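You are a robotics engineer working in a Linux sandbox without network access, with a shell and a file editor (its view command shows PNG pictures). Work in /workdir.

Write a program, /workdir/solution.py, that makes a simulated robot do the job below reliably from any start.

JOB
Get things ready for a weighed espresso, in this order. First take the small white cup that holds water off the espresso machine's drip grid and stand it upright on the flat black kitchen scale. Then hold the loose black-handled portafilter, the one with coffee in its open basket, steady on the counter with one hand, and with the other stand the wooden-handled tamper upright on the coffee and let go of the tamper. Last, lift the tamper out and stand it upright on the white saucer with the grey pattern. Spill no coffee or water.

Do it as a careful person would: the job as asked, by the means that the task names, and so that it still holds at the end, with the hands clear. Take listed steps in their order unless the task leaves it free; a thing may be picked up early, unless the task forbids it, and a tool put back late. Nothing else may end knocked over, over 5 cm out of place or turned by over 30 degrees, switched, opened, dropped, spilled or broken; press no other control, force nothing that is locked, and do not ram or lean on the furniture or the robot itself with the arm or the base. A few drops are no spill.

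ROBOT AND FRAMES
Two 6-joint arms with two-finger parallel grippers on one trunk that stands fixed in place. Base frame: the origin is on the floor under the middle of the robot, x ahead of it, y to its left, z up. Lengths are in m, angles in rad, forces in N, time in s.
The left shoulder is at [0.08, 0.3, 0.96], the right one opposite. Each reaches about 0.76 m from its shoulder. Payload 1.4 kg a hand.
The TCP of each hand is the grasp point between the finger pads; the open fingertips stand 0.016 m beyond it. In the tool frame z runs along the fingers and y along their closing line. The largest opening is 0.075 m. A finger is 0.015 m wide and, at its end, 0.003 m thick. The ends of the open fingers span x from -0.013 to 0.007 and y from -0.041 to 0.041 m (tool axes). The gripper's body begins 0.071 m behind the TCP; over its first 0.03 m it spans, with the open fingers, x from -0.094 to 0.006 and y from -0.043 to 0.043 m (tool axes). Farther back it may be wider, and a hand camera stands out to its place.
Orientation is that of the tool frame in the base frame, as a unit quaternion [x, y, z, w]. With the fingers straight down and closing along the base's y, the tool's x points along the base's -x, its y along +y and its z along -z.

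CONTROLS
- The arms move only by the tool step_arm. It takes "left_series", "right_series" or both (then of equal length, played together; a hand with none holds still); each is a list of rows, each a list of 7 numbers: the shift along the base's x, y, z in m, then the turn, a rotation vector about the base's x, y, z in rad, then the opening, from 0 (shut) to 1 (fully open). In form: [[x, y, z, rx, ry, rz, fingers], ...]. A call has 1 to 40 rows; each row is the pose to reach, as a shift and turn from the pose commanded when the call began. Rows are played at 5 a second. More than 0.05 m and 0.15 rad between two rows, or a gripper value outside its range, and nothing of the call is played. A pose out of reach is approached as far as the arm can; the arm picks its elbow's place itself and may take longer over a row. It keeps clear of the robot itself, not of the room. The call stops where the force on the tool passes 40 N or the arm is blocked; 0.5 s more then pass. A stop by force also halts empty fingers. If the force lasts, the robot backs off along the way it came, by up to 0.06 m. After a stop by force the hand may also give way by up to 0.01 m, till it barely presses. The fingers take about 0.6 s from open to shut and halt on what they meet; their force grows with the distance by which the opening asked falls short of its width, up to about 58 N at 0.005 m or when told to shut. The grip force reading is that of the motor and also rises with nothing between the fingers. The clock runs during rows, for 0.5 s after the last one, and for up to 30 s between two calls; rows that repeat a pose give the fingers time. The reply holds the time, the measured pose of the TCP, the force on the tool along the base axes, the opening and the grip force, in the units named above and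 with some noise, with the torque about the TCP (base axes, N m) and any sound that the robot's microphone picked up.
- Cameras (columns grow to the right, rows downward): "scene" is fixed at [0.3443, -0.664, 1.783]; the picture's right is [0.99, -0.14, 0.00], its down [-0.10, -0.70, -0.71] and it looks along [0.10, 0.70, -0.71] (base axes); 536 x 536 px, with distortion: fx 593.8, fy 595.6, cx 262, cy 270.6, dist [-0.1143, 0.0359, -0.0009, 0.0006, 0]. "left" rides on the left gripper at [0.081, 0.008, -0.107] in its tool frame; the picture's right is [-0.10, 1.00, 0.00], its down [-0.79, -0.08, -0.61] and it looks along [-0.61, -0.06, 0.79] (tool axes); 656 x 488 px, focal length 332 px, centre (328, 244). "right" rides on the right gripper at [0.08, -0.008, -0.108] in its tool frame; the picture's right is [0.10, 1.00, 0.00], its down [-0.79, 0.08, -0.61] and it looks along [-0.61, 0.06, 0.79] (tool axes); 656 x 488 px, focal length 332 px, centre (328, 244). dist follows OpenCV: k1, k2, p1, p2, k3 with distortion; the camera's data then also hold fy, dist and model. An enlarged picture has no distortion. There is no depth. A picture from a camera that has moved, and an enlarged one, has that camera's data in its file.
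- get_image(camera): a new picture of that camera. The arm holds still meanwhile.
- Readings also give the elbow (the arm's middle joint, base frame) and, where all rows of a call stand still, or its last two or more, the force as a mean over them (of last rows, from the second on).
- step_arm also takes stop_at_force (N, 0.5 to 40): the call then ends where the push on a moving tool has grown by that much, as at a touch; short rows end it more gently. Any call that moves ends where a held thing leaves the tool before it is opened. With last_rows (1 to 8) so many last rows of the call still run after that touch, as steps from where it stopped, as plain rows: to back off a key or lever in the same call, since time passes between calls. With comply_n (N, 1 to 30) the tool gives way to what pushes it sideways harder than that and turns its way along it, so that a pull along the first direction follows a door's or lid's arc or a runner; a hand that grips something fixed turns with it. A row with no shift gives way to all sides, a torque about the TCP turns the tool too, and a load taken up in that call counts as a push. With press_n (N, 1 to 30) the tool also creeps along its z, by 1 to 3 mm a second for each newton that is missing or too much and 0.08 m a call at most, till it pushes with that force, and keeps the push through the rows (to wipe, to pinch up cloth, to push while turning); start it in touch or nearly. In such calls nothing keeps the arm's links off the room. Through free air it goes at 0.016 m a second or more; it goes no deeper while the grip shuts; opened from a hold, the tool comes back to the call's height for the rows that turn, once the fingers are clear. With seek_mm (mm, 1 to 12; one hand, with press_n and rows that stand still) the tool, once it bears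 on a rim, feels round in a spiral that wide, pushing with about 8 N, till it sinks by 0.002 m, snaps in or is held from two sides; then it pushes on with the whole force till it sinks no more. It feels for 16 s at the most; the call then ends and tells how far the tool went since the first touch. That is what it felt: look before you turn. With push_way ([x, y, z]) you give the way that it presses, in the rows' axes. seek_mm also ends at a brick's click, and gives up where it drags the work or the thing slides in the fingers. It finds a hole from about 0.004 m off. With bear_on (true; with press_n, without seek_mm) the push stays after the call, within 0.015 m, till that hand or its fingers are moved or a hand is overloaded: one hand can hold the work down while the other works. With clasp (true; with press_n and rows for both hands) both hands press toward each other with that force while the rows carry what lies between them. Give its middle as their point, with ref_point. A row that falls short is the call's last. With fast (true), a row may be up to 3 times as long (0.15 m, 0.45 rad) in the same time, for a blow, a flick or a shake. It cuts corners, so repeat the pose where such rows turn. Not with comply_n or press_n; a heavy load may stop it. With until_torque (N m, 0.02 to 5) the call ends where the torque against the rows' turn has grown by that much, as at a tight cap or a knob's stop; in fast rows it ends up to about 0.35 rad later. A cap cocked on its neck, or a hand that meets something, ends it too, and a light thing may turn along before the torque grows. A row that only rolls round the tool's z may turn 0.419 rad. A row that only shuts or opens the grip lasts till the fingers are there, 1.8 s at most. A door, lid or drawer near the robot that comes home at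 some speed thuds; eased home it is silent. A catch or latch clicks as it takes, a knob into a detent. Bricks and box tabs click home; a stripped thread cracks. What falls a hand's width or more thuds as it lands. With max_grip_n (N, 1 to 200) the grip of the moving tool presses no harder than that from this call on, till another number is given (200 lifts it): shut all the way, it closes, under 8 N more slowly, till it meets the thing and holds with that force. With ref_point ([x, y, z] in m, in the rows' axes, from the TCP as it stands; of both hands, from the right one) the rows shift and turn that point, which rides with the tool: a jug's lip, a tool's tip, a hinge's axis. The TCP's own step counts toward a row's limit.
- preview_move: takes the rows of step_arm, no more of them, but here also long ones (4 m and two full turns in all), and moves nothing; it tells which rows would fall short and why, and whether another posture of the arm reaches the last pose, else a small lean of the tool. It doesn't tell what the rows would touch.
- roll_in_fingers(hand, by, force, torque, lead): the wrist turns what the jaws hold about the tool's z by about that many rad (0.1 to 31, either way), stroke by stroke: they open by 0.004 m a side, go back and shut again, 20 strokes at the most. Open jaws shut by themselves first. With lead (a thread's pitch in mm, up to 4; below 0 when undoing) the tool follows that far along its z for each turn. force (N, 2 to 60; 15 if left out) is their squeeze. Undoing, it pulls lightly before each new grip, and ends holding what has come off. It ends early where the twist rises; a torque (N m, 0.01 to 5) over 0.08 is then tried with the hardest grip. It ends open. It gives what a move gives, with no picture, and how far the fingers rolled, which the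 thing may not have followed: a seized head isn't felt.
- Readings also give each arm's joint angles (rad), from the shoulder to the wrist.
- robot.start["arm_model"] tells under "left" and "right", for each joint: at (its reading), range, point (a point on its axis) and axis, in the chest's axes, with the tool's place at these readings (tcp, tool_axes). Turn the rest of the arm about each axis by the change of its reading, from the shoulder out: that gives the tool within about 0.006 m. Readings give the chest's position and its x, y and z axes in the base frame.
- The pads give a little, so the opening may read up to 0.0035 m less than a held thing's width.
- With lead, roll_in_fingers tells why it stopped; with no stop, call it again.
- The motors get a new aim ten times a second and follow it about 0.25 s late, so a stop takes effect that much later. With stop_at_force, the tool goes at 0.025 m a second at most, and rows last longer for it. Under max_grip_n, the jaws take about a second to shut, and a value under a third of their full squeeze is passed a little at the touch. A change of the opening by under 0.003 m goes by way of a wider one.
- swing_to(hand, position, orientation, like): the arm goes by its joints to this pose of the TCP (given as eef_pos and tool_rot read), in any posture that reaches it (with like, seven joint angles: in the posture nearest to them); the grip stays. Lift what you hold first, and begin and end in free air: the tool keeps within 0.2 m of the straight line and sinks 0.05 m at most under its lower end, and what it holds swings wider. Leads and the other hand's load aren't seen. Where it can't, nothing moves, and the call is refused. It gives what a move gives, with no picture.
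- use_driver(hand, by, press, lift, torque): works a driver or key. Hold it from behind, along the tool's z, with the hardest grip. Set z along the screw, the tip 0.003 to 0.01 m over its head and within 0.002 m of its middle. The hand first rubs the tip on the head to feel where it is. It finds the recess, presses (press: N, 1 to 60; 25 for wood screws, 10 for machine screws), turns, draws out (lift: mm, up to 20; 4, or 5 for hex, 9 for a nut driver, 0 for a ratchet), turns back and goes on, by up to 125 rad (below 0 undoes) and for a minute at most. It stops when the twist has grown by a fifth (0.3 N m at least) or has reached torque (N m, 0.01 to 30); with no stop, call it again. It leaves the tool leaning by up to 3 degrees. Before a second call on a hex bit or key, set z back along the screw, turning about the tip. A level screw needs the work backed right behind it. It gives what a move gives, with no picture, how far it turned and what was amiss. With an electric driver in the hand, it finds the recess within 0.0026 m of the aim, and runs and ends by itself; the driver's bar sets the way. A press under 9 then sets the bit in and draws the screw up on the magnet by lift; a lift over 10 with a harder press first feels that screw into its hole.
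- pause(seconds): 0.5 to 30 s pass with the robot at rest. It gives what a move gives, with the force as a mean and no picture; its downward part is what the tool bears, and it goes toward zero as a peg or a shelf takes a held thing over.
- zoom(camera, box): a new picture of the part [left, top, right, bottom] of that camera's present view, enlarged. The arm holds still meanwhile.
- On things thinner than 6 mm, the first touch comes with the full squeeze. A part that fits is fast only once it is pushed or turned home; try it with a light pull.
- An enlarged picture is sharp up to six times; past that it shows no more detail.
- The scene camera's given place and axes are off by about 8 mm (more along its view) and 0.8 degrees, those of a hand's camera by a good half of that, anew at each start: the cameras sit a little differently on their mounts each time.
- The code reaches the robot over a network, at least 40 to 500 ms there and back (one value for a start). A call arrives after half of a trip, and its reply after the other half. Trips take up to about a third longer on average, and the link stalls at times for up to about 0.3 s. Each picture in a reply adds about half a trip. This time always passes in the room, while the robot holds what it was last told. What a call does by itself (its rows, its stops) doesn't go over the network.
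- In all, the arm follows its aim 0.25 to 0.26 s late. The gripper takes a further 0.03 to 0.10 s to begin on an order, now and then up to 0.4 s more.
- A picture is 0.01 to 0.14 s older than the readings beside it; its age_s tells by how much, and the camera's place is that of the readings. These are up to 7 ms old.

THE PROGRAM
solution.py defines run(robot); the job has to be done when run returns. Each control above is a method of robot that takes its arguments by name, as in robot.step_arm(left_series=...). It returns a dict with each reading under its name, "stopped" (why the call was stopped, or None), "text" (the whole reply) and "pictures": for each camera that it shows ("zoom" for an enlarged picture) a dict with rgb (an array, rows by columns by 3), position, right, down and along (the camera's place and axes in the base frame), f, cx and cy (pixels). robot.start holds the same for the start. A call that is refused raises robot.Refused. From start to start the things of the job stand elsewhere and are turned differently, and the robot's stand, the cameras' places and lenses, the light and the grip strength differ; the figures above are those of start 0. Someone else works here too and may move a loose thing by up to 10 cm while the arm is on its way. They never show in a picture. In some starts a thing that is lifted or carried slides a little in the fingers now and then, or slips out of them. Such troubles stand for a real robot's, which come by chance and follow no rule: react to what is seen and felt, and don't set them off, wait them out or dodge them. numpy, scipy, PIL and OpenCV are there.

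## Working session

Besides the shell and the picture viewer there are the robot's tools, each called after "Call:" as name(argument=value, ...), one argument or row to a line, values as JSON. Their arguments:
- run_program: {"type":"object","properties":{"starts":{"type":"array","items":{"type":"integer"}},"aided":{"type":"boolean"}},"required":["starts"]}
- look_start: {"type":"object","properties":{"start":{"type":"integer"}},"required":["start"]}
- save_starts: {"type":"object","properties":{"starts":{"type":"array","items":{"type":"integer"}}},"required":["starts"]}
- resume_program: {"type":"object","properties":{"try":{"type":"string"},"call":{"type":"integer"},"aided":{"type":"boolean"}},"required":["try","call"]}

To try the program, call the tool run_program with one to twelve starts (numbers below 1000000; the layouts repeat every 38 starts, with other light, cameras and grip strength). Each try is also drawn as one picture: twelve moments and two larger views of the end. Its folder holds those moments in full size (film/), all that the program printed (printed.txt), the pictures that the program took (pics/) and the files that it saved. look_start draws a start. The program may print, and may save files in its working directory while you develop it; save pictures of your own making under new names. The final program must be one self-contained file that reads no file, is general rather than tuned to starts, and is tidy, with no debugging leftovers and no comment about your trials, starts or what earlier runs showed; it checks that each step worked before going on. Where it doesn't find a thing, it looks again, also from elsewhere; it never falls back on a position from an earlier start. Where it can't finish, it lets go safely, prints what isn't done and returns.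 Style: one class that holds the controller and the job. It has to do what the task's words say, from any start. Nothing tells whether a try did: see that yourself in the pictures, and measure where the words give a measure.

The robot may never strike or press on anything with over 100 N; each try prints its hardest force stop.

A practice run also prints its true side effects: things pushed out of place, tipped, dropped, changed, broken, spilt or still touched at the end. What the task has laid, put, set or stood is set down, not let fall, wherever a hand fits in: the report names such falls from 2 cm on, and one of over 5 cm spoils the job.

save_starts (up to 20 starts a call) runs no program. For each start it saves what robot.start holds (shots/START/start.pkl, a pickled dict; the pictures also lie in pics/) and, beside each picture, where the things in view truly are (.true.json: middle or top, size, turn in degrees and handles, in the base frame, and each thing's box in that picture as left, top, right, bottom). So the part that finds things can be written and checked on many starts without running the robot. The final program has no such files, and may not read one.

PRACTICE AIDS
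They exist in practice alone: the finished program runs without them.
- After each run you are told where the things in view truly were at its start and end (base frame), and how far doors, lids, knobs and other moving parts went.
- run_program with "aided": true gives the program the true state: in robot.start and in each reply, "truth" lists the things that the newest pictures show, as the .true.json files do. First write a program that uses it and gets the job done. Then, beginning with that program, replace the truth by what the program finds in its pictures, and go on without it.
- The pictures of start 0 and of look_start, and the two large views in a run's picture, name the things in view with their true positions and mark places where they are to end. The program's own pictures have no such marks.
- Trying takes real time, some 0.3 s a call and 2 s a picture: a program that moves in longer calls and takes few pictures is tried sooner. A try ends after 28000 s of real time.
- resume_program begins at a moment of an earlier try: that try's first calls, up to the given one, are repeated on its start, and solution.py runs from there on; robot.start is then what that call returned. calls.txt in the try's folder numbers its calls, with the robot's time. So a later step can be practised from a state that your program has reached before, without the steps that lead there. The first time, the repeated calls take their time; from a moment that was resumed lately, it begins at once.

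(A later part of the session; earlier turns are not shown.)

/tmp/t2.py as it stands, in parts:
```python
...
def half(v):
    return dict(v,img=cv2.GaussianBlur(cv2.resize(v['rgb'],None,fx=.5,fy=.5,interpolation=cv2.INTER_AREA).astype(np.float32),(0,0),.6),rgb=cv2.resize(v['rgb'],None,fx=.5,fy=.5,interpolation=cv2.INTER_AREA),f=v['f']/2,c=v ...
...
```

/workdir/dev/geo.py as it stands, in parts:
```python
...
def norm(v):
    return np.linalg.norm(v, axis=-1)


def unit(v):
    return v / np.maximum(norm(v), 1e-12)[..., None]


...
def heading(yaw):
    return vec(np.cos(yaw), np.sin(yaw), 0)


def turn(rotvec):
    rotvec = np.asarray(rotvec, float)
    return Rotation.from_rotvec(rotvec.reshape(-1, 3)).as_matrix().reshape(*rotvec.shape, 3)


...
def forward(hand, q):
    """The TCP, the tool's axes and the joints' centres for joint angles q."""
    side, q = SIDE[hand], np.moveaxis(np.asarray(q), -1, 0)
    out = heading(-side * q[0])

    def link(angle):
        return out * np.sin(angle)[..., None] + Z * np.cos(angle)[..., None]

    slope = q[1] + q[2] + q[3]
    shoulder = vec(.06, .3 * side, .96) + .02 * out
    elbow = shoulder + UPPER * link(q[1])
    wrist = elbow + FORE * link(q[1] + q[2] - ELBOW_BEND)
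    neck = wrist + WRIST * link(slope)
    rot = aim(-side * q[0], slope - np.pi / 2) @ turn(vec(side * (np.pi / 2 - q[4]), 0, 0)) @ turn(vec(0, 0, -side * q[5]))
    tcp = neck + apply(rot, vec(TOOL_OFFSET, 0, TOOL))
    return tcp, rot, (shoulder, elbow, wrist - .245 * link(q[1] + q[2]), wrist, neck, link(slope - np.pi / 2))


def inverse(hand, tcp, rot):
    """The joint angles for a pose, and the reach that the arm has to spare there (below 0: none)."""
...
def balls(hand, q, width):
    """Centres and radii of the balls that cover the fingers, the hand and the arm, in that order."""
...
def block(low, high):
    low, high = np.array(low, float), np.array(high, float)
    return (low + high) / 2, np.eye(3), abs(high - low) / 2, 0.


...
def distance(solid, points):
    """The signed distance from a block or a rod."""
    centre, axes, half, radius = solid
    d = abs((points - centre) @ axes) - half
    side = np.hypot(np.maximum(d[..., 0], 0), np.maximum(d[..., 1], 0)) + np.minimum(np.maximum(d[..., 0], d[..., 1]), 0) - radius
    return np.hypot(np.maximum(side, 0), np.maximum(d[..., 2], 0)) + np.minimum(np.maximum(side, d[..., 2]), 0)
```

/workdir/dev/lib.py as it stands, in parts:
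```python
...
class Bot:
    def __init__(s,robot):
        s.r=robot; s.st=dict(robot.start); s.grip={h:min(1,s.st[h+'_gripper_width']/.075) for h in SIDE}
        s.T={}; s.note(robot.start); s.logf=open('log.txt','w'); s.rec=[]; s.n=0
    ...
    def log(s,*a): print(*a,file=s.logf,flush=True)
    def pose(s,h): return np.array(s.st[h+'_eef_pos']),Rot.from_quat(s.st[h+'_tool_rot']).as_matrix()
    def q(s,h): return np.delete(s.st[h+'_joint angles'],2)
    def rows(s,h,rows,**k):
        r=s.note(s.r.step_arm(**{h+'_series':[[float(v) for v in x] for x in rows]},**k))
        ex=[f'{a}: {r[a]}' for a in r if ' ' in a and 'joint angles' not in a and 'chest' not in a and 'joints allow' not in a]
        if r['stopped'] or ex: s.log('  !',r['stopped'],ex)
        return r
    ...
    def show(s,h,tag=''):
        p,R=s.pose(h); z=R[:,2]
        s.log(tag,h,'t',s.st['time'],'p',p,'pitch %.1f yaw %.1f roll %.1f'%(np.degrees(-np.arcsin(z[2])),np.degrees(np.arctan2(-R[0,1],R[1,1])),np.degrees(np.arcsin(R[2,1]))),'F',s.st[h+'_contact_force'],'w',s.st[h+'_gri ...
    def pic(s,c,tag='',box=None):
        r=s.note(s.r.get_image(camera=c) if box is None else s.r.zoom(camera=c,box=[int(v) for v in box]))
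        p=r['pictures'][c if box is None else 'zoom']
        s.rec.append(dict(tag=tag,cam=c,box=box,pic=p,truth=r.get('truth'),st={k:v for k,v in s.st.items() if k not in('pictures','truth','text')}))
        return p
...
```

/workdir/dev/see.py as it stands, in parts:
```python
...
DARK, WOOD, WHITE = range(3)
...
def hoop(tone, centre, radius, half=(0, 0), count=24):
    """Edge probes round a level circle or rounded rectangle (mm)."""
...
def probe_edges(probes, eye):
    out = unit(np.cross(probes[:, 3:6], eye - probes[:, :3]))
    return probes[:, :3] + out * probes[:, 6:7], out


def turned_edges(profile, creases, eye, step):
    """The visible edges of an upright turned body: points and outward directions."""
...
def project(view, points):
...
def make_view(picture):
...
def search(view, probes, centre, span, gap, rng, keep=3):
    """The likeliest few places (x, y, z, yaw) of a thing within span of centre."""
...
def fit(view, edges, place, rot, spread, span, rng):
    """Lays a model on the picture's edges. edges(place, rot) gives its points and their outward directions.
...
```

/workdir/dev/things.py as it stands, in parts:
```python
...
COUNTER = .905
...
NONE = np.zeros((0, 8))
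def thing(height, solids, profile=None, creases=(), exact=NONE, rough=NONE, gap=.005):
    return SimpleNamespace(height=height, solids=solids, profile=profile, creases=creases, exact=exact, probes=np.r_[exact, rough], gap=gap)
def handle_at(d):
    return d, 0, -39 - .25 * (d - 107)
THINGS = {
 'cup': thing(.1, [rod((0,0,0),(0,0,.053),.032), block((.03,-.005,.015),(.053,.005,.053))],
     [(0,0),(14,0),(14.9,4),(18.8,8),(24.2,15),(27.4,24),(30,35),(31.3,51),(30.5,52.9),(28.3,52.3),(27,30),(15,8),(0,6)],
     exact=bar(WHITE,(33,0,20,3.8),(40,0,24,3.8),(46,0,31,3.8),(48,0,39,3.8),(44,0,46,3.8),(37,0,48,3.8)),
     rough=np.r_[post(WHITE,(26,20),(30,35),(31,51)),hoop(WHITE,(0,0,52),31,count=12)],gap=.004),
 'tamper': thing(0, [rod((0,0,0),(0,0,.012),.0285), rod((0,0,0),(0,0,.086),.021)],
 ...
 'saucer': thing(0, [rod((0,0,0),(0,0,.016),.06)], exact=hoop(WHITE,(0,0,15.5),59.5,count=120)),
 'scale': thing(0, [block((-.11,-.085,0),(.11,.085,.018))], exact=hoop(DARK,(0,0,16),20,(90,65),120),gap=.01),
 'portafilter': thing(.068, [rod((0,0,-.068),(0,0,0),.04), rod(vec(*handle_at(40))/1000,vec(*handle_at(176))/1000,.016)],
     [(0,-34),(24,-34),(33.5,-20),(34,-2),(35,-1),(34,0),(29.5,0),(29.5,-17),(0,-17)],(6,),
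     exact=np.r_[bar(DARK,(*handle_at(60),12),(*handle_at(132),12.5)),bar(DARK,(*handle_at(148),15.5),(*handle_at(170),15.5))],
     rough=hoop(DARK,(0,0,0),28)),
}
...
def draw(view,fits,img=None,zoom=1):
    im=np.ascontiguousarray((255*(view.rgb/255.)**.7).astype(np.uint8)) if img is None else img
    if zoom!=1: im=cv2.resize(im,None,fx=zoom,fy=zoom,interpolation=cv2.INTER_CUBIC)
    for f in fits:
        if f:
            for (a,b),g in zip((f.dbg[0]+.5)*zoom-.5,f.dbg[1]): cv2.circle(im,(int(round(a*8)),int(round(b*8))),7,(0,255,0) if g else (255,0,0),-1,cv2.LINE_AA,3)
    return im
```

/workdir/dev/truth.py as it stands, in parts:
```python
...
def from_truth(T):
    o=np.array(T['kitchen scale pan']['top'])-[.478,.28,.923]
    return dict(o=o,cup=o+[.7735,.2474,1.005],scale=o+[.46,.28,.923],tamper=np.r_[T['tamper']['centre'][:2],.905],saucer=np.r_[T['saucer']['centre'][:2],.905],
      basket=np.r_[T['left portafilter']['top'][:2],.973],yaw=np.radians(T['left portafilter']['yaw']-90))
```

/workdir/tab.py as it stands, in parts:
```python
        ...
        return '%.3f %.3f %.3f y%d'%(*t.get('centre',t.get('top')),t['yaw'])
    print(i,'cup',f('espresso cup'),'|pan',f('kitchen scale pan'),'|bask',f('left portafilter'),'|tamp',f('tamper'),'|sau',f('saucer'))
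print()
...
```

View /tmp/a.png

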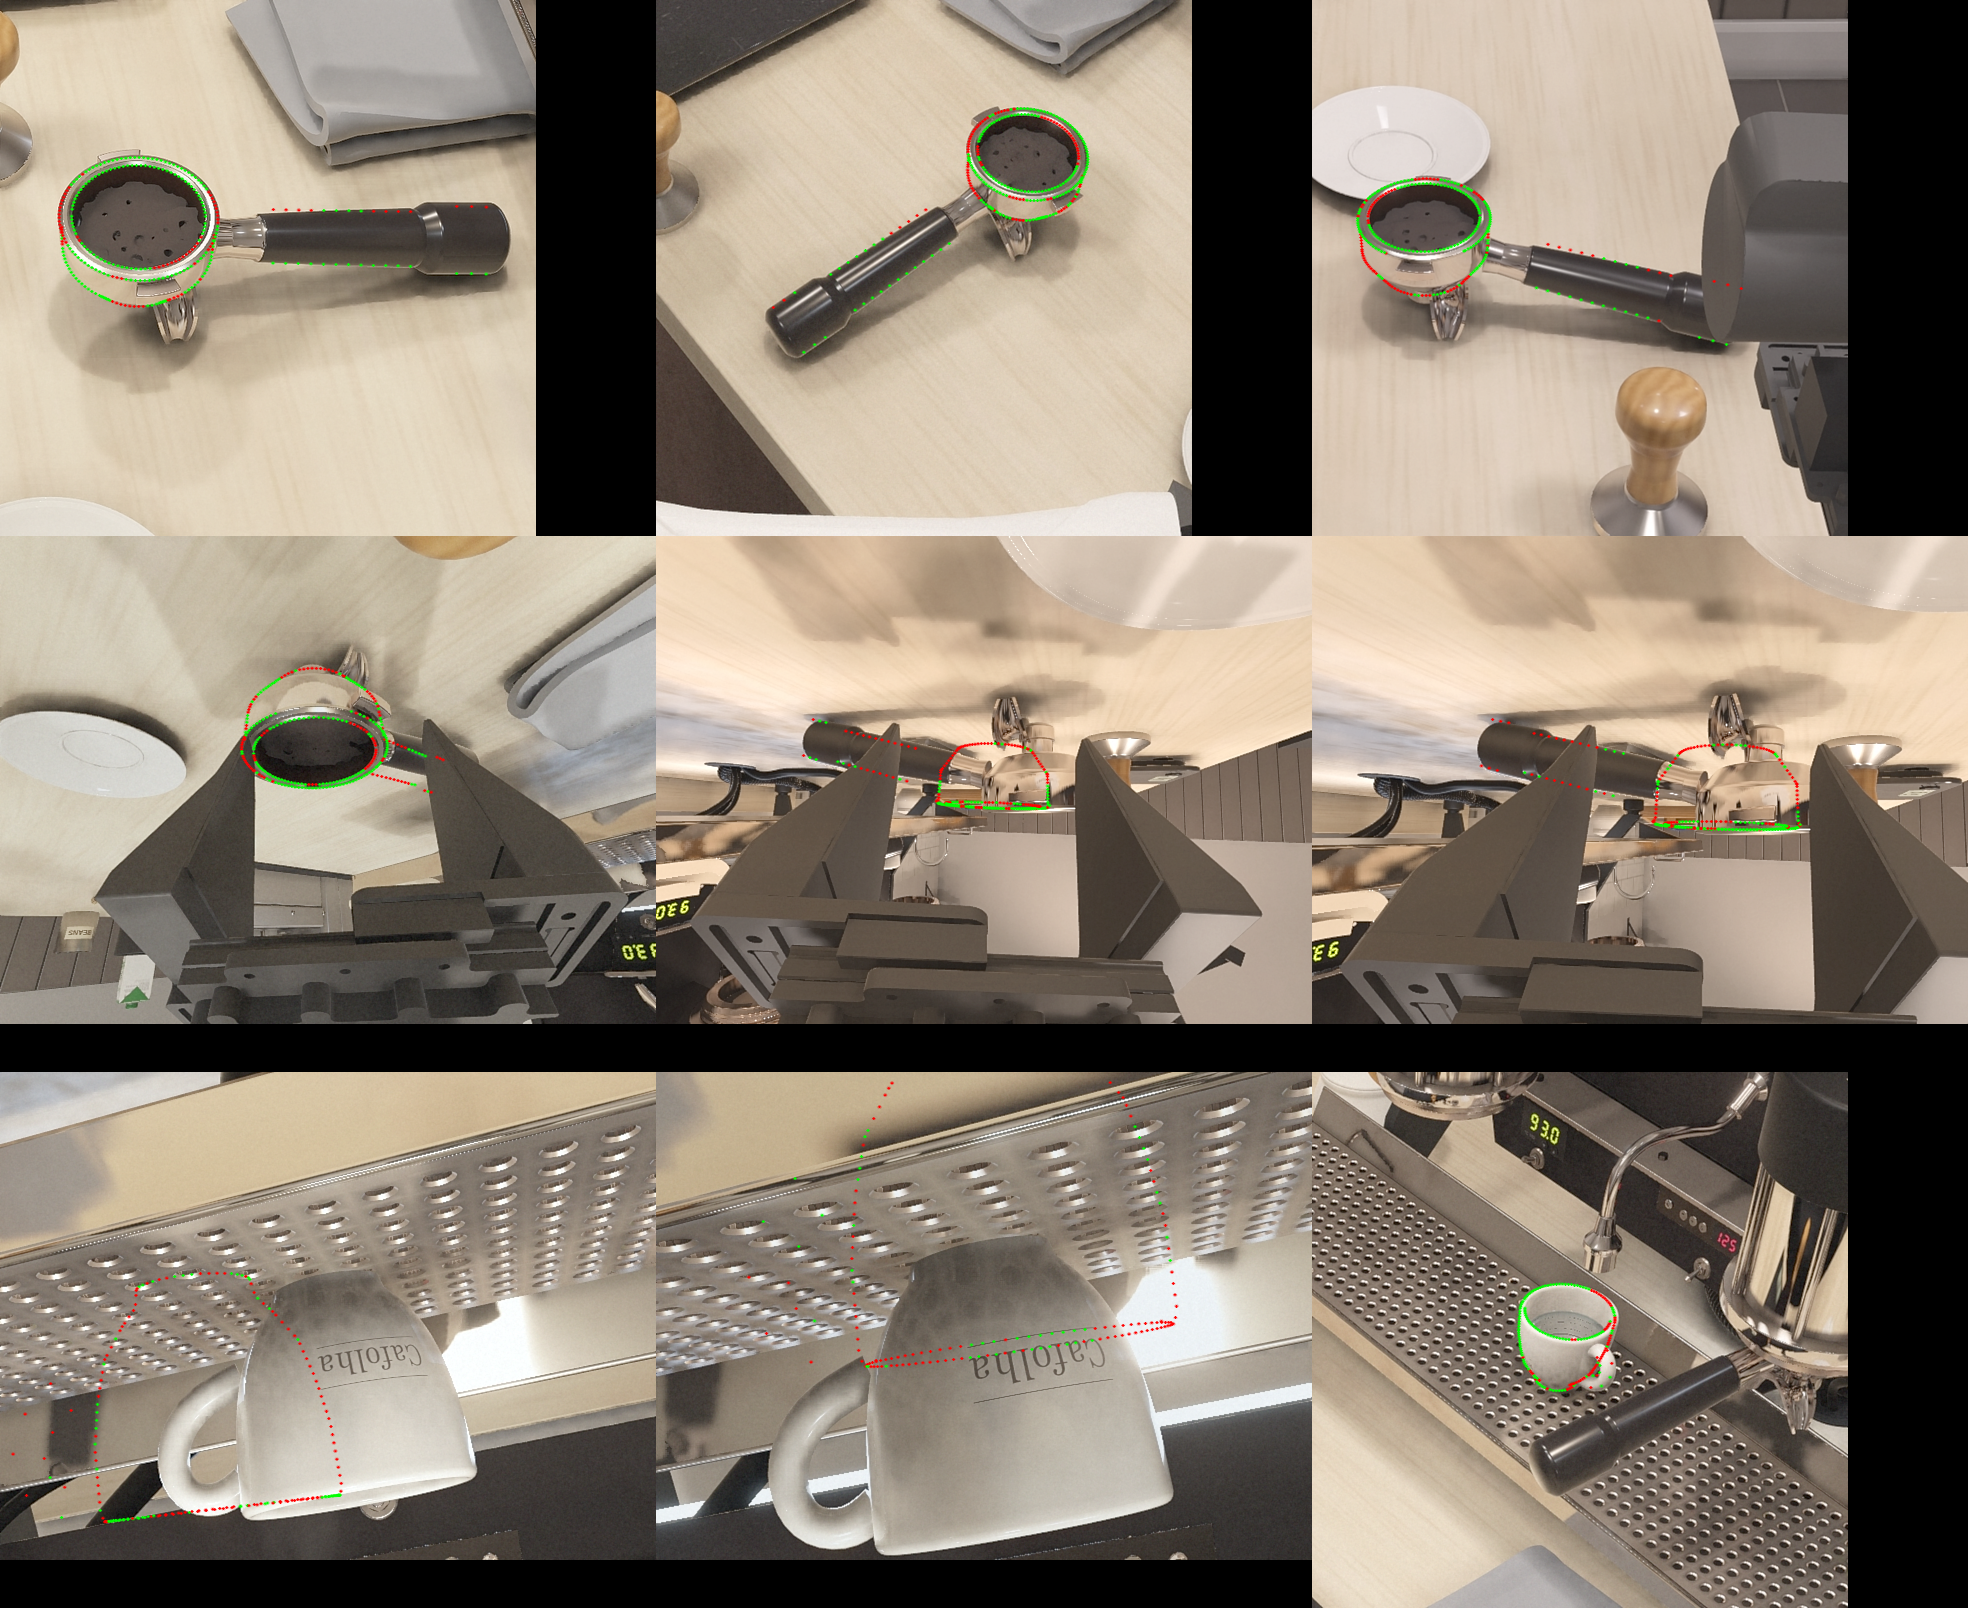

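```bash
cd /workdir/dev && cat > core.py <<'E'
from things import *
from scipy.sparse.csgraph import dijkstra

PARK_PITCH = 60 * DEG
CAMERAS = ('left', 'right', 'scene')
FINGER = np.array([(6.5, 23.2, -52.7), (6.5, 21.7, -48), (6.5, 15.7, -33.6), (6.5, 11.5, -23.6), (6.5, 7.7, -14.9),
                   (6.5, 5.6, -5.2), (6.5, 4, 5), (6.5, 2, 14.8), (3, 0, 14.7), (-4.4, 0, 13.3), (-8.9, 0, 8.7),
                   (-16, 0, .9), (-25.3, 0, -13.1), (-33.5, 0, -26.1)]) / 1000


def rotvec(rot):
    return Rotation.from_matrix(rot).as_rotvec()


def between(a, b, t):
    """The poses at the fractions t of the straight way from pose a to pose b."""
    t = np.asarray(t)[:, None]
    return a[0] + (b[0] - a[0]) * t, turn(rotvec(b[1] @ a[1].T) * t) @ a[1]


def stride(a, b):
    """The length of the way between two poses, a radian counting as 0.2 m."""
    return max(norm(b[0] - a[0]), .2 * norm(rotvec(b[1] @ a[1].T)))


def posed(solids, place, rot):
    return [(place + rot @ centre, rot @ axes, half, radius) for centre, axes, half, radius in solids]


def skin(solids):
    """Points spread over the mantles of rods."""
    ring = heading(np.arange(8) * np.pi / 4)
    return np.concatenate([centre + (ring * radius + z * Z) @ axes.T for centre, axes, half, radius in solids
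                           for z in np.linspace(-half[2], half[2], 2 + int(half[2] / .025))])


class Core:
    def __init__(self, robot):
        self.robot, self.read = robot, dict(robot.start)
        self.rng = np.random.default_rng(0)
        self.opening = dict.fromkeys(SIDE, 1.)
        self.lag = {hand: np.zeros(6) for hand in SIDE}
        self.held = dict.fromkeys(SIDE)
        self.slot = {name: slice(6 * i, 6 * i + 6) for i, name in enumerate([*CAMERAS, *THINGS])}
        self.state, self.cov = np.zeros(6 * len(self.slot)), np.zeros((6 * len(self.slot),) * 2)
        self.known, self.mount = set(), {}
        self.restart('scene', 0, vec(.009, .009, .009, .014, .014, .014))
        for hand in SIDE:
            self.restart(hand, 0, vec(.006, .006, .006, .045, .045, .03))
            view, (tcp, rot) = make_view(robot.start['pictures'][hand]), self.reading(hand)
            self.mount[hand] = SimpleNamespace(eye=(view.eye - tcp) @ rot, axes=view.axes @ rot, shift=np.zeros(3), quality=0)

    # What is known: each camera's error and each thing's pose, six numbers each, in one Kalman filter.

    def restart(self, name, value, spread):
        at = self.slot[name]
        self.state[at], self.cov[at], self.cov[:, at] = value, 0, 0
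        self.cov[at, at] = np.diag(spread ** 2)
        self.known.add(name)

    def reading(self, hand):
        return np.array(self.read[hand + '_eef_pos']), Rotation.from_quat(self.read[hand + '_tool_rot']).as_matrix()

    def width(self, hand):
        return self.read[hand + '_gripper_width']

    def holder(self, name):
        return next((hand for hand, held in self.held.items() if held and held.name == name), None)

    def pose(self, name):
        """The place and axes of a hand's tool or of a thing."""
        value, hand = self.state[self.slot[name]], self.holder(name)
        if name in SIDE:
            tcp, rot = self.reading(name)
            return tcp + value[:3], turn(value[3:]) @ rot
        if hand:
            tcp, rot = self.pose(hand)
            return tcp + rot @ self.held[hand].place, rot @ self.held[hand].rot
        return value[:3].copy(), turn(value[3:] * (1, 1, 0)) @ turn(value[5] * Z)

    def sensitivity(self, view, name):
        """How the pose at which a view shows a thing depends on the state."""
        slopes = np.zeros((6, len(self.state)))
        slopes[:, self.slot[name]] = np.eye(6)
        slopes[:, self.slot[view.camera]] = -np.eye(6)
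        slopes[:3, self.slot[view.camera]][:, 3:] = np.cross(np.eye(3), self.pose(name)[0] - view.pivot)
        return slopes

    def learn(self, view, name, found):
        place, rot = self.pose(name)
        ray = found.place - view.eye
        noise = found.cov + np.diag(vec(.0003, .0003, .0003, .02, .02, .02) ** 2)
        noise[:3, :3] += np.outer(ray, ray) * .008 ** 2 + np.eye(3) * (ray @ ray) * .003 ** 2
        slopes = self.sensitivity(view, name)
        gain = self.cov @ slopes.T @ np.linalg.inv(slopes @ self.cov @ slopes.T + noise)
        self.state += gain @ np.r_[found.place - place, rotvec(found.rot @ rot.T)]
        self.cov -= gain @ slopes @ self.cov
        self.cov = (self.cov + self.cov.T) / 2
        self.correct(view)

    # Seeing

    def view(self, camera, picture=None):
        view = make_view(picture or self.robot.get_image(camera=camera)['pictures'][camera])
        view.camera, view.given = camera, (view.eye, view.axes, view.eye)
        if camera in SIDE:
            mount, eye, rot = self.mount[camera], view.eye, view.axes.T @ self.mount[camera].axes
            view.eye, view.axes = mount.eye + mount.shift, mount.axes
            if mount.quality < .8 and self.opening[camera] == 1:
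                self.calibrate(view)
            finger = np.r_[FINGER, [(-.05, 0, -.06), (.0065, .026, -.072)]] + Y * self.width(camera) / 2
            palm = np.array([(.007, .07, -.062), (.007, -.07, -.062), (-.03, -.07, -.1), (-.03, .07, -.1)])
            for part in finger, finger * (1, -1, 1), palm:
                cv2.fillPoly(view.free, [np.rint(project(view, part)).astype(np.int32)], 0)
            view.free = cv2.erode(view.free, np.ones((9, 9)))
            view.given = eye + rot @ mount.shift, view.axes @ rot.T, eye - rot @ mount.eye
        self.correct(view)
        return view

    def correct(self, view):
        eye, axes, pivot = view.given
        error = self.state[self.slot[view.camera]]
        view.pivot = pivot + error[:3]
        view.eye, view.axes = view.pivot + turn(error[3:]) @ (eye - pivot), axes @ turn(error[3:]).T

    def calibrate(self, view):
        """Finds how a hand's camera sits on its mount, from the outline of the open fingers."""
        mount = self.mount[view.camera]
        line = FINGER + Y * self.width(view.camera) / 2
        points = (line[:-1, None] + np.diff(line, axis=0)[:, None] * np.arange(.125, 1, .25)[:, None]).reshape(-1, 3)
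        outs = unit(np.cross(points - mount.eye, np.repeat(np.diff(line, axis=0), 4, 0)))
        points, outs = np.r_[points, points * (1, -1, 1)], np.r_[outs, outs * (1, -1, 1)]
        view.eye, fixed = mount.eye, vec(1, 1, 1, 1e-3, 1e-3, 1e-3)
        for _ in range(3):
            found = fit(view, lambda place, rot: (points + place, outs, 1), np.zeros(3), np.eye(3), .006 * fixed, .012 * fixed, self.rng)
            if found.quality > mount.quality:
                mount.shift, mount.quality = -found.place, found.quality
        view.eye = mount.eye + mount.shift

    def hidden(self, view, points, name):
        """Which points of a thing the arms or other things hide."""
        way = view.eye - points
        length, way = norm(way), unit(way)
        rays = points[:, None] + way[:, None] * np.minimum(np.geomspace(.006, .6, 32), length[:, None] - .02)[..., None]
        hidden = np.any([(distance(solid, rays) < 0).any(1) for solid in self.solids([name], False)] or [length < 0], 0)
        for hand in set(SIDE) - {view.camera}:
            centres, radii = self.body(hand)
            along = np.clip(((centres - points[:, None]) * way[:, None]).sum(-1), 0, length[:, None])
            hidden |= (norm(points[:, None] + way[:, None] * along[..., None] - centres) < radii).any(1)
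        return hidden

    def edges(self, view, name):
        model = THINGS[name]

        def edges(place, rot):
            eye = (view.eye - place) @ rot
            points, outs = probe_edges(model.exact, eye)
            if model.profile:
                more = turned_edges(model.profile, model.creases, eye, max(.002, 2 * norm(eye) / view.focus[0]))
                points, outs = np.r_[points, more[0]], np.r_[outs, more[1]]
            points, outs = place + points @ rot.T, outs @ rot.T
            seen = ~self.hidden(view, points, name)
            return points[seen], outs[seen], seen.mean()
        return edges

    def detect(self, view, name, centre, span, lean):
        """The best match of a thing's model within span of centre (x, y, z, yaw), or None."""
        model, matches = THINGS[name], []
        gap = model.gap * np.clip(norm(centre[:3] - view.eye) / .4, .6, 1)
        tilt = self.pose(name)[1][:, 2] if name in self.known else Z
        for place, score in search(view, model.probes, centre, span, gap, self.rng):
            found = fit(view, self.edges(view, name), place[:3], turn(np.cross(Z, tilt)) @ turn(place[3] * Z),
                        vec(.02, .02, .02, lean, lean, .1), vec(gap, gap, gap, lean, lean, .04), self.rng)
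            if found and found.share > .25:
                found.score = score / found.share
                found.merit = found.quality + .3 * score
                matches.append(found)
                if found.quality > .85 and score > .5:
                    break
        best = max(matches, key=lambda found: found.merit, default=None)
        self.note(view, name, matches, best)
        return best if best and best.quality > .6 and best.score > .45 else None

    def note(self, *a):
        pass

    def look(self, view, name):
        """Looks for a thing where it should be, then round about. Tells whether it was found."""
        place, rot = self.pose(name)
        slopes = self.sensitivity(view, name)
        spread = np.sqrt(np.diag(slopes @ self.cov @ slopes.T))
        centre = np.r_[place, np.arctan2(rot[1, 0], rot[0, 0])]
        span = np.minimum(3 * spread[[0, 1, 2, 5]] + (.005, .005, .004, .05), np.pi)
        lean = 1.5 * spread[3:5].max() + .01
        found = self.detect(view, name, centre, span, lean)
        if not found:
            found = self.detect(view, name, centre, span + (.11, .11, 0, THINGS[name].swing), lean)
            if not found:
                return False
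            self.put(name, np.r_[found.place[:2], place[2]], found.rot, .1)
        self.learn(view, name, found)
        return True

    def put(self, name, place, rot, spread):
        """Starts the estimate of a standing thing afresh."""
        self.restart(name, np.r_[place, 0, 0, np.arctan2(rot[1, 0], rot[0, 0])], vec(spread, spread, .001, .005, .005, spread * 10))

    # Reach and room

    def joints(self, hand, place, rot):
        """The joint readings that bring the tool to a pose, and the reach to spare."""
        error = self.state[self.slot[hand]]
        return inverse(hand, place - error[:3], turn(-error[3:]) @ rot)

    def body(self, hand):
        return balls(hand, inverse(hand, *self.pose(hand))[0], self.width(hand))

    def solids(self, skip=(), room=True):
        solids = [solid for name in THINGS if name in self.known and name not in skip
                  for solid in posed(THINGS[name].solids, *self.pose(name))]
        if room:
            solids += [block((-.15, -.42, .8), (.13, .42, .91)), rod((-.1, 0, .9), (-.1, 0, 2), .03)]
            solids += posed(ROOM, *self.pose('machine')) if 'machine' in self.known else []
        return solids

    def clearance(self, hand, places, rots, skip=(), width=None, more=(), alone=False):
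        """The least gap that the arm and its load keep at each pose; -1 where the pose is out of reach."""
        held = self.held[hand]
        spare = self.joints(hand, places, rots)[1]
        reached = spare > .003
        places, rots = places[reached], rots[reached]
        centres, radii = balls(hand, inverse(hand, places, rots)[0], self.width(hand) if width is None else width)
        low = np.where(np.arange(len(radii)) < FINGERS, .012, 0)
        if held:
            load = held.place + skin(THINGS[held.name].solids) @ held.rot.T
            centres = np.concatenate([centres, places[:, None] + load @ np.swapaxes(rots, 1, 2)], 1)
            radii, low, skip = np.r_[radii, np.zeros(len(load))], np.r_[low, np.full(len(load), .014)], [*skip, held.name]
        gaps = np.minimum(spare[reached] * 2 + .004, (distance(self.counter(), centres) - radii + low).min(1, initial=1))
        solids = self.solids(skip) + list(more)
        if not alone:
            solids += [(centre, None, None, radius + .01) for centre, radius in zip(*self.body(OTHER[hand]))]
        box = centres.min((0, 1), initial=9), centres.max((0, 1), initial=-9)
        for solid in solids:
            size = solid[3] + (0 if solid[2] is None else norm(solid[2]))
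            if norm(solid[0] - np.clip(solid[0], *box)) < size + .1:
                apart = norm(centres - solid[0]) - size if solid[2] is None else distance(solid, centres)
                gaps = np.minimum(gaps, (apart - radii).min(1))
        result = np.full(len(spare), -1.)
        result[reached] = gaps
        return result

    def counter(self):
        front = self.pose('machine')[0][0] + COUNTER_FRONT if 'machine' in self.known else .25
        return block((front, -3, .3), (2, 3, COUNTER))

    def route(self, hand, goal, skip=()):
        """A chain of poses that leads clear of everything to a goal, or None."""
        start, count = self.pose(hand), 150
        places, rots = between(start, goal, self.rng.uniform(0, 1, count))
        wide = self.rng.uniform(.1, 1, (count, 1))
        shifts = self.rng.normal((-.03, 0, .05), (.1, .08, .07), (count, 3)) * wide
        if self.held[hand]:
            shifts[:, 2] *= self.rng.uniform(0, 1, count)
        else:
            rots = turn(rots[..., 1] * self.rng.normal(0, .4, (count, 1)) * wide) @ rots
        places, rots = places + shifts, turn(Z * self.rng.normal(0, .5, (count, 1)) * wide) @ rots
        places, rots = np.r_[[start[0], goal[0]], places], np.r_[[start[1], goal[1]], rots]
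        gaps = self.clearance(hand, places, rots, skip)
        need = min(.01, gaps[1] - .003)
        keep = np.r_[True, True, gaps[2:] > .015]
        nodes, gaps = list(zip(places[keep], rots[keep])), gaps[keep]

        def toll(gap):
            return 1 + 6 * np.clip(1 - gap / .035, 0, 1) ** 2

        cosine = (np.einsum('aij,bij->ab', rots[keep], rots[keep]) - 1) / 2
        lengths = np.maximum(norm(places[keep][:, None] - places[keep]), .2 * np.arccos(np.clip(cosine, -1, 1)))
        costs, checked = lengths + .04, set()
        while len(checked) < 400:
            total, before = dijkstra(costs, indices=0, return_predecessors=True)
            if np.isinf(total[1]):
                break
            chain = [1]
            while chain[0]:
                chain.insert(0, before[chain[0]])
            fresh = set(zip(chain, chain[1:])) - checked
            if not fresh:
                return [nodes[i] for i in chain]
            for a, b in fresh:
                t = np.linspace(0, 1, int(lengths[a, b] / .012) + 3)
                along = self.clearance(hand, *between(nodes[a], nodes[b], t), skip)
                bound = np.minimum(need, gaps[0] - .003 + .1 * t * lengths[a, b]) if a == 0 else need
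                costs[a, b] = lengths[a, b] * toll(along).mean() + .04 if (along >= bound).all() else np.inf
            checked |= fresh
        return None

    # Moving

    def send(self, hand, rows, **options):
        before = np.array(self.read[hand + '_joint angles'])
        reply = self.robot.step_arm(**{hand + '_series': np.asarray(rows, float).tolist()}, **options)
        self.read.update(reply)
        if reply['stopped']:
            self.lag[hand] = np.zeros(6)
        at, drift = self.slot[hand], vec(.003, .003, .003, .009, .009, .009) ** 2
        travel = min(2, abs(self.read[hand + '_joint angles'] - before).sum())
        self.cov[at, at] += np.diag(drift * travel * (np.diag(self.cov[at, at]) < drift * 6))
        return reply['stopped']

    def follow(self, hand, chain, pace, **options):
        """Plays a chain of poses, each joint led by its play. Tells why the arm was stopped, if it was."""
        marks = np.cumsum([0] + [stride(a, b) + 1e-9 for a, b in zip(chain, chain[1:])])
        count = int(marks[-1] / pace * 1.25) + 1
        speed = np.minimum(np.minimum(np.arange(count) + 1, count - np.arange(count)), max(1, min(4, count / 5)))
        ways = np.cumsum(speed) / speed.sum() * marks[-1]
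        legs = np.clip(np.searchsorted(marks, ways) - 1, 0, len(chain) - 2)
        poses = [between(chain[i], chain[i + 1], [(way - marks[i]) / (marks[i + 1] - marks[i])]) for i, way in zip(legs, ways)]
        targets = self.joints(hand, *map(np.concatenate, zip(*poses)))[0]
        q = inverse(hand, *self.reading(hand))[0]
        for part in np.array_split(targets, len(targets) // 38 + 1):
            tcp, rot, _ = forward(hand, q + self.lag[hand])
            rows, lags = [], []
            for target in part:
                going = abs(target - q) > .0008
                self.lag[hand], q = np.where(going, np.sign(target - q) * PLAY, self.lag[hand]), np.where(going, target, q)
                place, axes, _ = forward(hand, q + self.lag[hand])
                rows.append([*(place - tcp), *rotvec(axes @ rot.T), self.opening[hand]])
            stopped = self.send(hand, rows + rows[-1:], **options)
            if stopped:
                return stopped
        return None

    def move(self, hand, place, rot=None, pace=.008, within=.003):
        """Goes straight to a pose and takes up what the soft joints leave."""
        goal = place, self.pose(hand)[1] if rot is None else rot
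        for _ in range(5):
            if stride(self.pose(hand), goal) < within:
                break
            if self.follow(hand, [self.pose(hand), goal], pace):
                raise RuntimeError(f'the {hand} arm met something')

    def travel(self, hand, place, rot, skip=()):
        chain = self.route(hand, (place, rot), skip) or self.route(hand, (place, rot), skip)
        if not chain:
            raise RuntimeError(f'the {hand} arm finds no clear way')
        if self.follow(hand, chain, .014 if self.held[hand] else .022):
            raise RuntimeError(f'the {hand} arm met something')
        self.move(hand, place, rot, within=.006)

    def fingers(self, hand, width, force=200):
        self.opening[hand] = width / OPENING
        self.send(hand, [[0] * 6 + [self.opening[hand]]] * (6 if force < 200 else 2), max_grip_n=force)

    def parked(self, hand, yaw=-.0):
        return vec(.06, .3 * SIDE[hand], 1.13) + .25 * heading(yaw), aim(yaw, PARK_PITCH)
E
python3 - <<'E'
import re
s=open('/workdir/dev/things.py').read()
s=s.replace("def thing(height, solids, profile=None, creases=(), exact=NONE, rough=NONE, gap=.005):\n    return SimpleNamespace(","def thing(height, solids, profile=None, creases=(), exact=NONE, rough=NONE, gap=.005, swing=0):\n    return SimpleNamespace(swing=swing,")
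s=s.replace("block((.03,-.005,.015),(.053,.005,.053))","rod((.042,0,.02),(.042,0,.052),.01)")
s=s.replace("count=12)],gap=.004)","count=12)],gap=.004,swing=np.pi)").replace("120),gap=.01)","120),gap=.01,swing=.5)").replace("rough=hoop(DARK,(0,0,0),28)),","rough=hoop(DARK,(0,0,0),28),swing=np.pi),\n 'machine': thing(0,MACHINE),")
s=s.replace("THINGS = {","""# The machine's frame: on the counter under the group head that holds the locked portafilter.
MACHINE = [block((-.085,-.23,0),(.12,.545,.095)), block((.09,-.23,0),(.5,.545,.45)),
           rod((0,0,.23),(-.176,.031,.207),.016), rod((-.036,-.19,.282),(-.053,-.195,.125),.006), rod((0,.165,.195),(.02,.165,.35),.01),
           rod((0,0,.17),(0,0,.25),.04), rod((0,0,.245),(0,0,.405),.058), rod((0,.322,.245),(0,.322,.405),.058),
           rod((0,0,.405),(-.103,.055,.415),.012), rod((0,.322,.405),(-.103,.377,.415),.012)]
ROOM = [(c,a,h+(.008*(r==0),.008*(r==0),.008*(r>0)),r+.008*(r>0)) for c,a,h,r in MACHINE] + [block((-.195,-.01,0),(-.05,.13,.034)), block((-.235,-.9,0),(.3,-.45,.115))]
COUNTER_FRONT = -.475
THINGS = {""")
open('/workdir/dev/things.py','w').write(s)
E
cat > debug.py <<'E'
"Logging wrapper for development."
import pickle, time, os, traceback
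from core import *
np.set_printoptions(precision=4,suppress=True,linewidth=200)
class Tap:
    def __init__(s,robot,owner): s.r=robot; s.start=robot.start; s.Refused=robot.Refused; s.o=owner; s.T={}; s.n=0; s.take(robot.start)
    def take(s,r):
        for t in r.get('truth') or []:
            if t['name']=='portafilter' and t['centre'][2]>1.08: continue
            s.T[t['name']]=t
        return r
    def __getattr__(s,k):
        def call(**a):
            r=s.take(getattr(s.r,k)(**a)); s.n+=1
            if k=='step_arm':
                h='left' if 'left_series' in a else 'right'; rows=a[h+'_series']
                ex={x:r[x] for x in r if ' ' in x and 'joint angles' not in x and 'chest' not in x and 'joints allow' not in x and 'mean force' not in x and 'stops so' not in x}
                s.o.log('   #%d t%.1f %s n%d d'%(s.n,r['time'],h[0],len(rows)),np.round(np.array(rows[-1][:3])*1e3,1),'p',r[h+'_eef_pos'],'F',r[h+'_contact_force'],'w',r[h+'_gripper_width'],r[h+'_grasp_force'],{x:a[x] for x in a if 'series' not in x} or '',r['stopped'] or '',ex or '')
            return r
        return call
def debugged(Base):
  class Dbg(Base):
    def __init__(s,robot):
        s.logf=open('log.txt','w'); s.k=0; s.t0=time.time(); s.tap=Tap(robot,s); os.makedirs('fits',exist_ok=True); s.recs=[]
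        super().__init__(s.tap)
    def log(s,*a): print(*a,file=s.logf,flush=True)
    def true(s,n):
        T=s.tap.T
        try:
            if n=='portafilter': t=T['left portafilter']; return np.array(t['top'])+(0,0,.018),(t['yaw']-90)*DEG
            if n=='cup': t=T['espresso cup']; return np.r_[np.array(t['centre'][:2])-.0105*heading(t['yaw']*DEG)[:2],t['foot_top_z'][0]],t['yaw']*DEG
            if n=='machine': return np.array(s.tap.start_pan)+(.305,-.21,-.018),0
            t=T[{'scale':'kitchen scale'}.get(n,n)]; return np.r_[t['centre'][:2],t['foot_top_z'][0]],0
        except KeyError: return None,0
    def view(s,camera,picture=None):
        v=super().view(camera,picture); v.call=s.tap.n; return v
    def note(s,v,name,matches,best):
        s.k+=1
        s.log('  see %d (#%d) %s %s'%(s.k,v.call,v.camera,name),' '.join('[q%.2f s%.2f v%.2f]'%(f.quality,f.score,f.share) for f in matches),
              *( ['d',np.round((best.place-s.pose(name)[0])*1e3,1),'r',np.round(rotvec(best.rot@s.pose(name)[1].T)/DEG,1),'sd',np.round(np.sqrt(np.diag(best.cov))[:3]*1e3,1)] if best and name in s.known else [best.place] if best else []))
        cv2.imwrite('fits/%03d_%s_%s.jpg'%(s.k,v.camera,name),draw(v,[best])[...,::-1])
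        s.recs.append(dict(k=s.k,call=v.call,camera=v.camera,name=name,eye=v.eye,axes=v.axes,focus=v.focus,centre=v.centre,dist=v.dist,rgb=v.rgb,free=v.free>0,true=s.true(name) if s.tap.T else None,
             found=best and (best.place,best.rot,best.quality),prior=s.pose(name) if name in s.known else None))
    def learn(s,v,name,found):
        super().learn(v,name,found); e=s.state[s.slot[v.camera]]; t=s.true(name)[0] if s.tap.T else None
        s.log('     ->',s.pose(name)[0],'' if t is None else 'err %s'%np.round((s.pose(name)[0]-t)*1e3,1),'cam b',np.round(e[:3]*1e3,1),'w',np.round(e[3:]/DEG,1))
    def save(s):
        if os.path.exists('/workdir/dev/KEEP'): pickle.dump(s.recs,open('rec.pkl','wb'))
        s.log('real %.0f s, calls %d'%(time.time()-s.t0,s.tap.n))
    def seed(s):
        "the rough places from the truth, for experiments"
        s.tap.start_pan=s.tap.T['kitchen scale pan']['top']
        for n in THINGS:
            p,y=s.true(n)
            if p is None and n=='cup': p,y=s.true('machine')[0]+(-.0095,.1774,.1),-98*DEG
            s.put(n,p,turn(y*Z),.004)
    def show(s,tag=''):
        s.log('**',tag,*['%s %s y%d t%s'%(t['name'],t['centre'],t['yaw'],t.get('tilt')) for t in s.tap.T.values() if t['name'] in('espresso cup','tamper','portafilter')])
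  return Dbg
E
cat > /workdir/solution.py <<'E'
import sys; sys.path.insert(0,'/workdir/dev')
from debug import *
def run(robot):
    b=debugged(Core)(robot)
    try:
        for h in SIDE: b.view(h,robot.start['pictures'][h]); b.log(h,b.mount[h].shift,b.mount[h].quality)
        b.view('scene'); b.seed()
        for h in SIDE: b.travel(h,*b.parked(h,-.4*SIDE[h]))
        for c in CAMERAS:
            v=b.view(c)
            for n in('scale','tamper','portafilter','saucer'): b.look(v,n)
        P=b.pose('portafilter')[0]
        for h in SIDE:
            base=vec(.06,.3*SIDE[h],0); az=np.arctan2(*(P-base)[1::-1])
            for dy,pitch,back in((0,60,.12),(0,60,.06),(.5,50,.06),(-.5,50,.06),(0,42,.07),(0,72,.07)):
                R=aim(az+dy,pitch*DEG); p=P-R[:,2]*back+.03*Z
                if b.clearance(h,p[None],R[None])[0]<.012: b.log('skip',h,dy,pitch); continue
                b.travel(h,p,R); b.look(b.view(h),'portafilter')
            b.travel(h,*b.parked(h,.3*SIDE[h]))
        h='left'; C=b.pose('cup')[0]
        for yaw,pitch,back,up in((0,40,.3,.05),(-10,30,.2,.03),(-20,20,.14,.02),(0,25,.12,.02),(-25,12,.1,0),(-10,12,.07,0)):
            R=aim(yaw*DEG,pitch*DEG); p=C+(.04+up)*Z-heading(yaw*DEG)*back
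            if b.clearance(h,p[None],R[None])[0]<.012: b.log('skip',h,yaw,pitch); continue
            b.travel(h,p,R); b.look(b.view(h),'cup')
        b.travel(h,*b.parked(h))
    except Exception: b.log(traceback.format_exc()); print('EXC')
    b.save()
E
touch /workdir/dev/KEEP; cd /workdir/dev && python3 -c "import debug"
```

```text
(no output)
```

Call:
run_program(
  starts=[0,10],
  aided=true,
)

```text
start 0: the program ran to its end; ended at 83 s after 35 calls; force stops 0; side effects: none; picture: runs/010_start0/film.png
truly, at the start (base frame, m): espresso cup middle [0.772, 0.237, 1.032], turned -98.0 degrees; kitchen scale pan top [0.478, 0.28, 0.923], turned -90.0 degrees; portafilter middle [0.581, 0.0, 0.938], turned 92.0 degrees; tamper middle [0.452, 0.105, 0.948], turned 127.0 degrees; left portafilter top [0.51, -0.002, 0.955], turned 92.0 degrees; saucer middle [0.446, -0.167, 0.913], turned 158.0 degrees; kitchen scale tare button middle [0.374, 0.225, 0.924], slid to -0.0 (shut 0.0, open 0.002); kitchen scale middle [0.46, 0.28, 0.914], turned -90.0 degrees; steel milk jug middle [0.598, -0.43, 0.96], turned -95.0 degrees; dry rag middle [0.668, 0.131, 0.917], its own corners [[0.611, 0.19, 0.908], [0.607, 0.18, 0.914], [0.591, 0.169, 0.915], [0.612, 0.189, 0.924]], 29% lying open
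truly, at the end (base frame, m): espresso cup middle [0.772, 0.237, 1.032], turned -98.0 degrees; kitchen scale pan top [0.478, 0.28, 0.923], turned -90.0 degrees; portafilter middle [0.581, 0.0, 0.938], turned 92.0 degrees; tamper middle [0.452, 0.105, 0.948], turned 127.0 degrees; left portafilter top [0.51, -0.002, 0.955], turned 92.0 degrees; saucer middle [0.446, -0.167, 0.913], turned 158.0 degrees; kitchen scale tare button middle [0.374, 0.225, 0.924], slid to -0.0 (shut 0.0, open 0.002); kitchen scale middle [0.46, 0.28, 0.914], turned -90.0 degrees; steel milk jug middle [0.598, -0.43, 0.96], turned -95.0 degrees; dosing cup middle [0.6, -0.58, 0.935], turned -90.0 degrees
truly, parts that move: kitchen scale tare button slides from 0 (shut) to 2 (open) mm: -0 at the start, -0 to -0 on the way, -0 at the end; steam wand turns from 0 (shut) to 30 (open) degrees: -0 at the start, -0 to -0 on the way, -0 at the end; right brew lever turns from -28 (shut) to 28 (open) degrees: -28 at the start, -28 to -28 on the way, -28 at the end; hot water spout turns from -24 (shut) to 24 (open) degrees: 0 at the start, 0 to 0 on the way, 0 at the end; right group heater switch turns from 20 (shut) to -20 (open) degrees: -20 at the start, -20 to -20 on the way, -20 at the end; right temperature up key slides from 0 (shut) to 1 (open) mm: -0 at the start, -0 to -0 on the way, -0 at the end; left brew lever turns from -28 (shut) to 28 (open) degrees: -28 at the start, -28 to -28 on the way, -28 at the end; main switch turns from -35 (shut) to 35 (open) degrees: 35 at the start, 35 to 35 on the way, 35 at the end

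start 10: the program ran to its end; ended at 83 s after 29 calls; force stops 0; side effects: none; picture: runs/010_start10/film.png
truly, at the start (base frame, m): espresso cup middle [0.772, 0.237, 1.032], turned -98.0 degrees; kitchen scale pan top [0.478, 0.28, 0.923], turned -90.0 degrees; portafilter middle [0.444, -0.001, 0.938], turned -98.0 degrees; tamper middle [0.406, 0.141, 0.948], turned -79.0 degrees; left portafilter top [0.514, -0.011, 0.955], turned -98.0 degrees; saucer middle [0.531, -0.151, 0.913], turned -163.0 degrees; kitchen scale tare button middle [0.374, 0.225, 0.924], slid to -0.0 (shut 0.0, open 0.002); kitchen scale middle [0.46, 0.28, 0.914], turned -90.0 degrees; steel milk jug middle [0.598, -0.43, 0.96], turned -95.0 degrees; dosing cup middle [0.6, -0.58, 0.935], turned -90.0 degrees; dry rag middle [0.668, 0.131, 0.917], its own corners [[0.611, 0.19, 0.908], [0.607, 0.18, 0.914], [0.591, 0.169, 0.915], [0.612, 0.189, 0.924]], 29% lying open
truly, at the end (base frame, m): espresso cup middle [0.772, 0.237, 1.032], turned -98.0 degrees; kitchen scale pan top [0.478, 0.28, 0.923], turned -90.0 degrees; portafilter middle [0.444, -0.001, 0.938], turned -98.0 degrees; tamper middle [0.406, 0.141, 0.948], turned -79.0 degrees; left portafilter top [0.514, -0.011, 0.955], turned -98.0 degrees; saucer middle [0.531, -0.151, 0.913], turned -163.0 degrees; kitchen scale tare button middle [0.374, 0.225, 0.924], slid to -0.0 (shut 0.0, open 0.002); kitchen scale middle [0.46, 0.28, 0.914], turned -90.0 degrees; steel milk jug middle [0.598, -0.43, 0.96], turned -95.0 degrees; dosing cup middle [0.6, -0.58, 0.935], turned -90.0 degrees; dry rag middle [0.668, 0.131, 0.917], its own corners [[0.611, 0.19, 0.908], [0.607, 0.18, 0.914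], [0.591, 0.169, 0.915], [0.612, 0.189, 0.924]], 29% lying open
truly, parts that move: kitchen scale tare button slides from 0 (shut) to 2 (open) mm: -0 at the start, -0 to -0 on the way, -0 at the end; steam wand turns from 0 (shut) to 30 (open) degrees: -0 at the start, -0 to -0 on the way, -0 at the end; right brew lever turns from -28 (shut) to 28 (open) degrees: -28 at the start, -28 to -28 on the way, -28 at the end; hot water spout turns from -24 (shut) to 24 (open) degrees: 0 at the start, 0 to 0 on the way, 0 at the end; right temperature up key slides from 0 (shut) to 1 (open) mm: -0 at the start, -0 to -0 on the way, -0 at the end; right temperature down key slides from 0 (shut) to 1 (open) mm: -0 at the start, -0 to -0 on the way, -0 at the end; left brew lever turns from -28 (shut) to 28 (open) degrees: -28 at the start, -28 to -28 on the way, -28 at the end; main switch turns from -35 (shut) to 35 (open) degrees: 35 at the start, 35 to 35 on the way, 35 at the end
```

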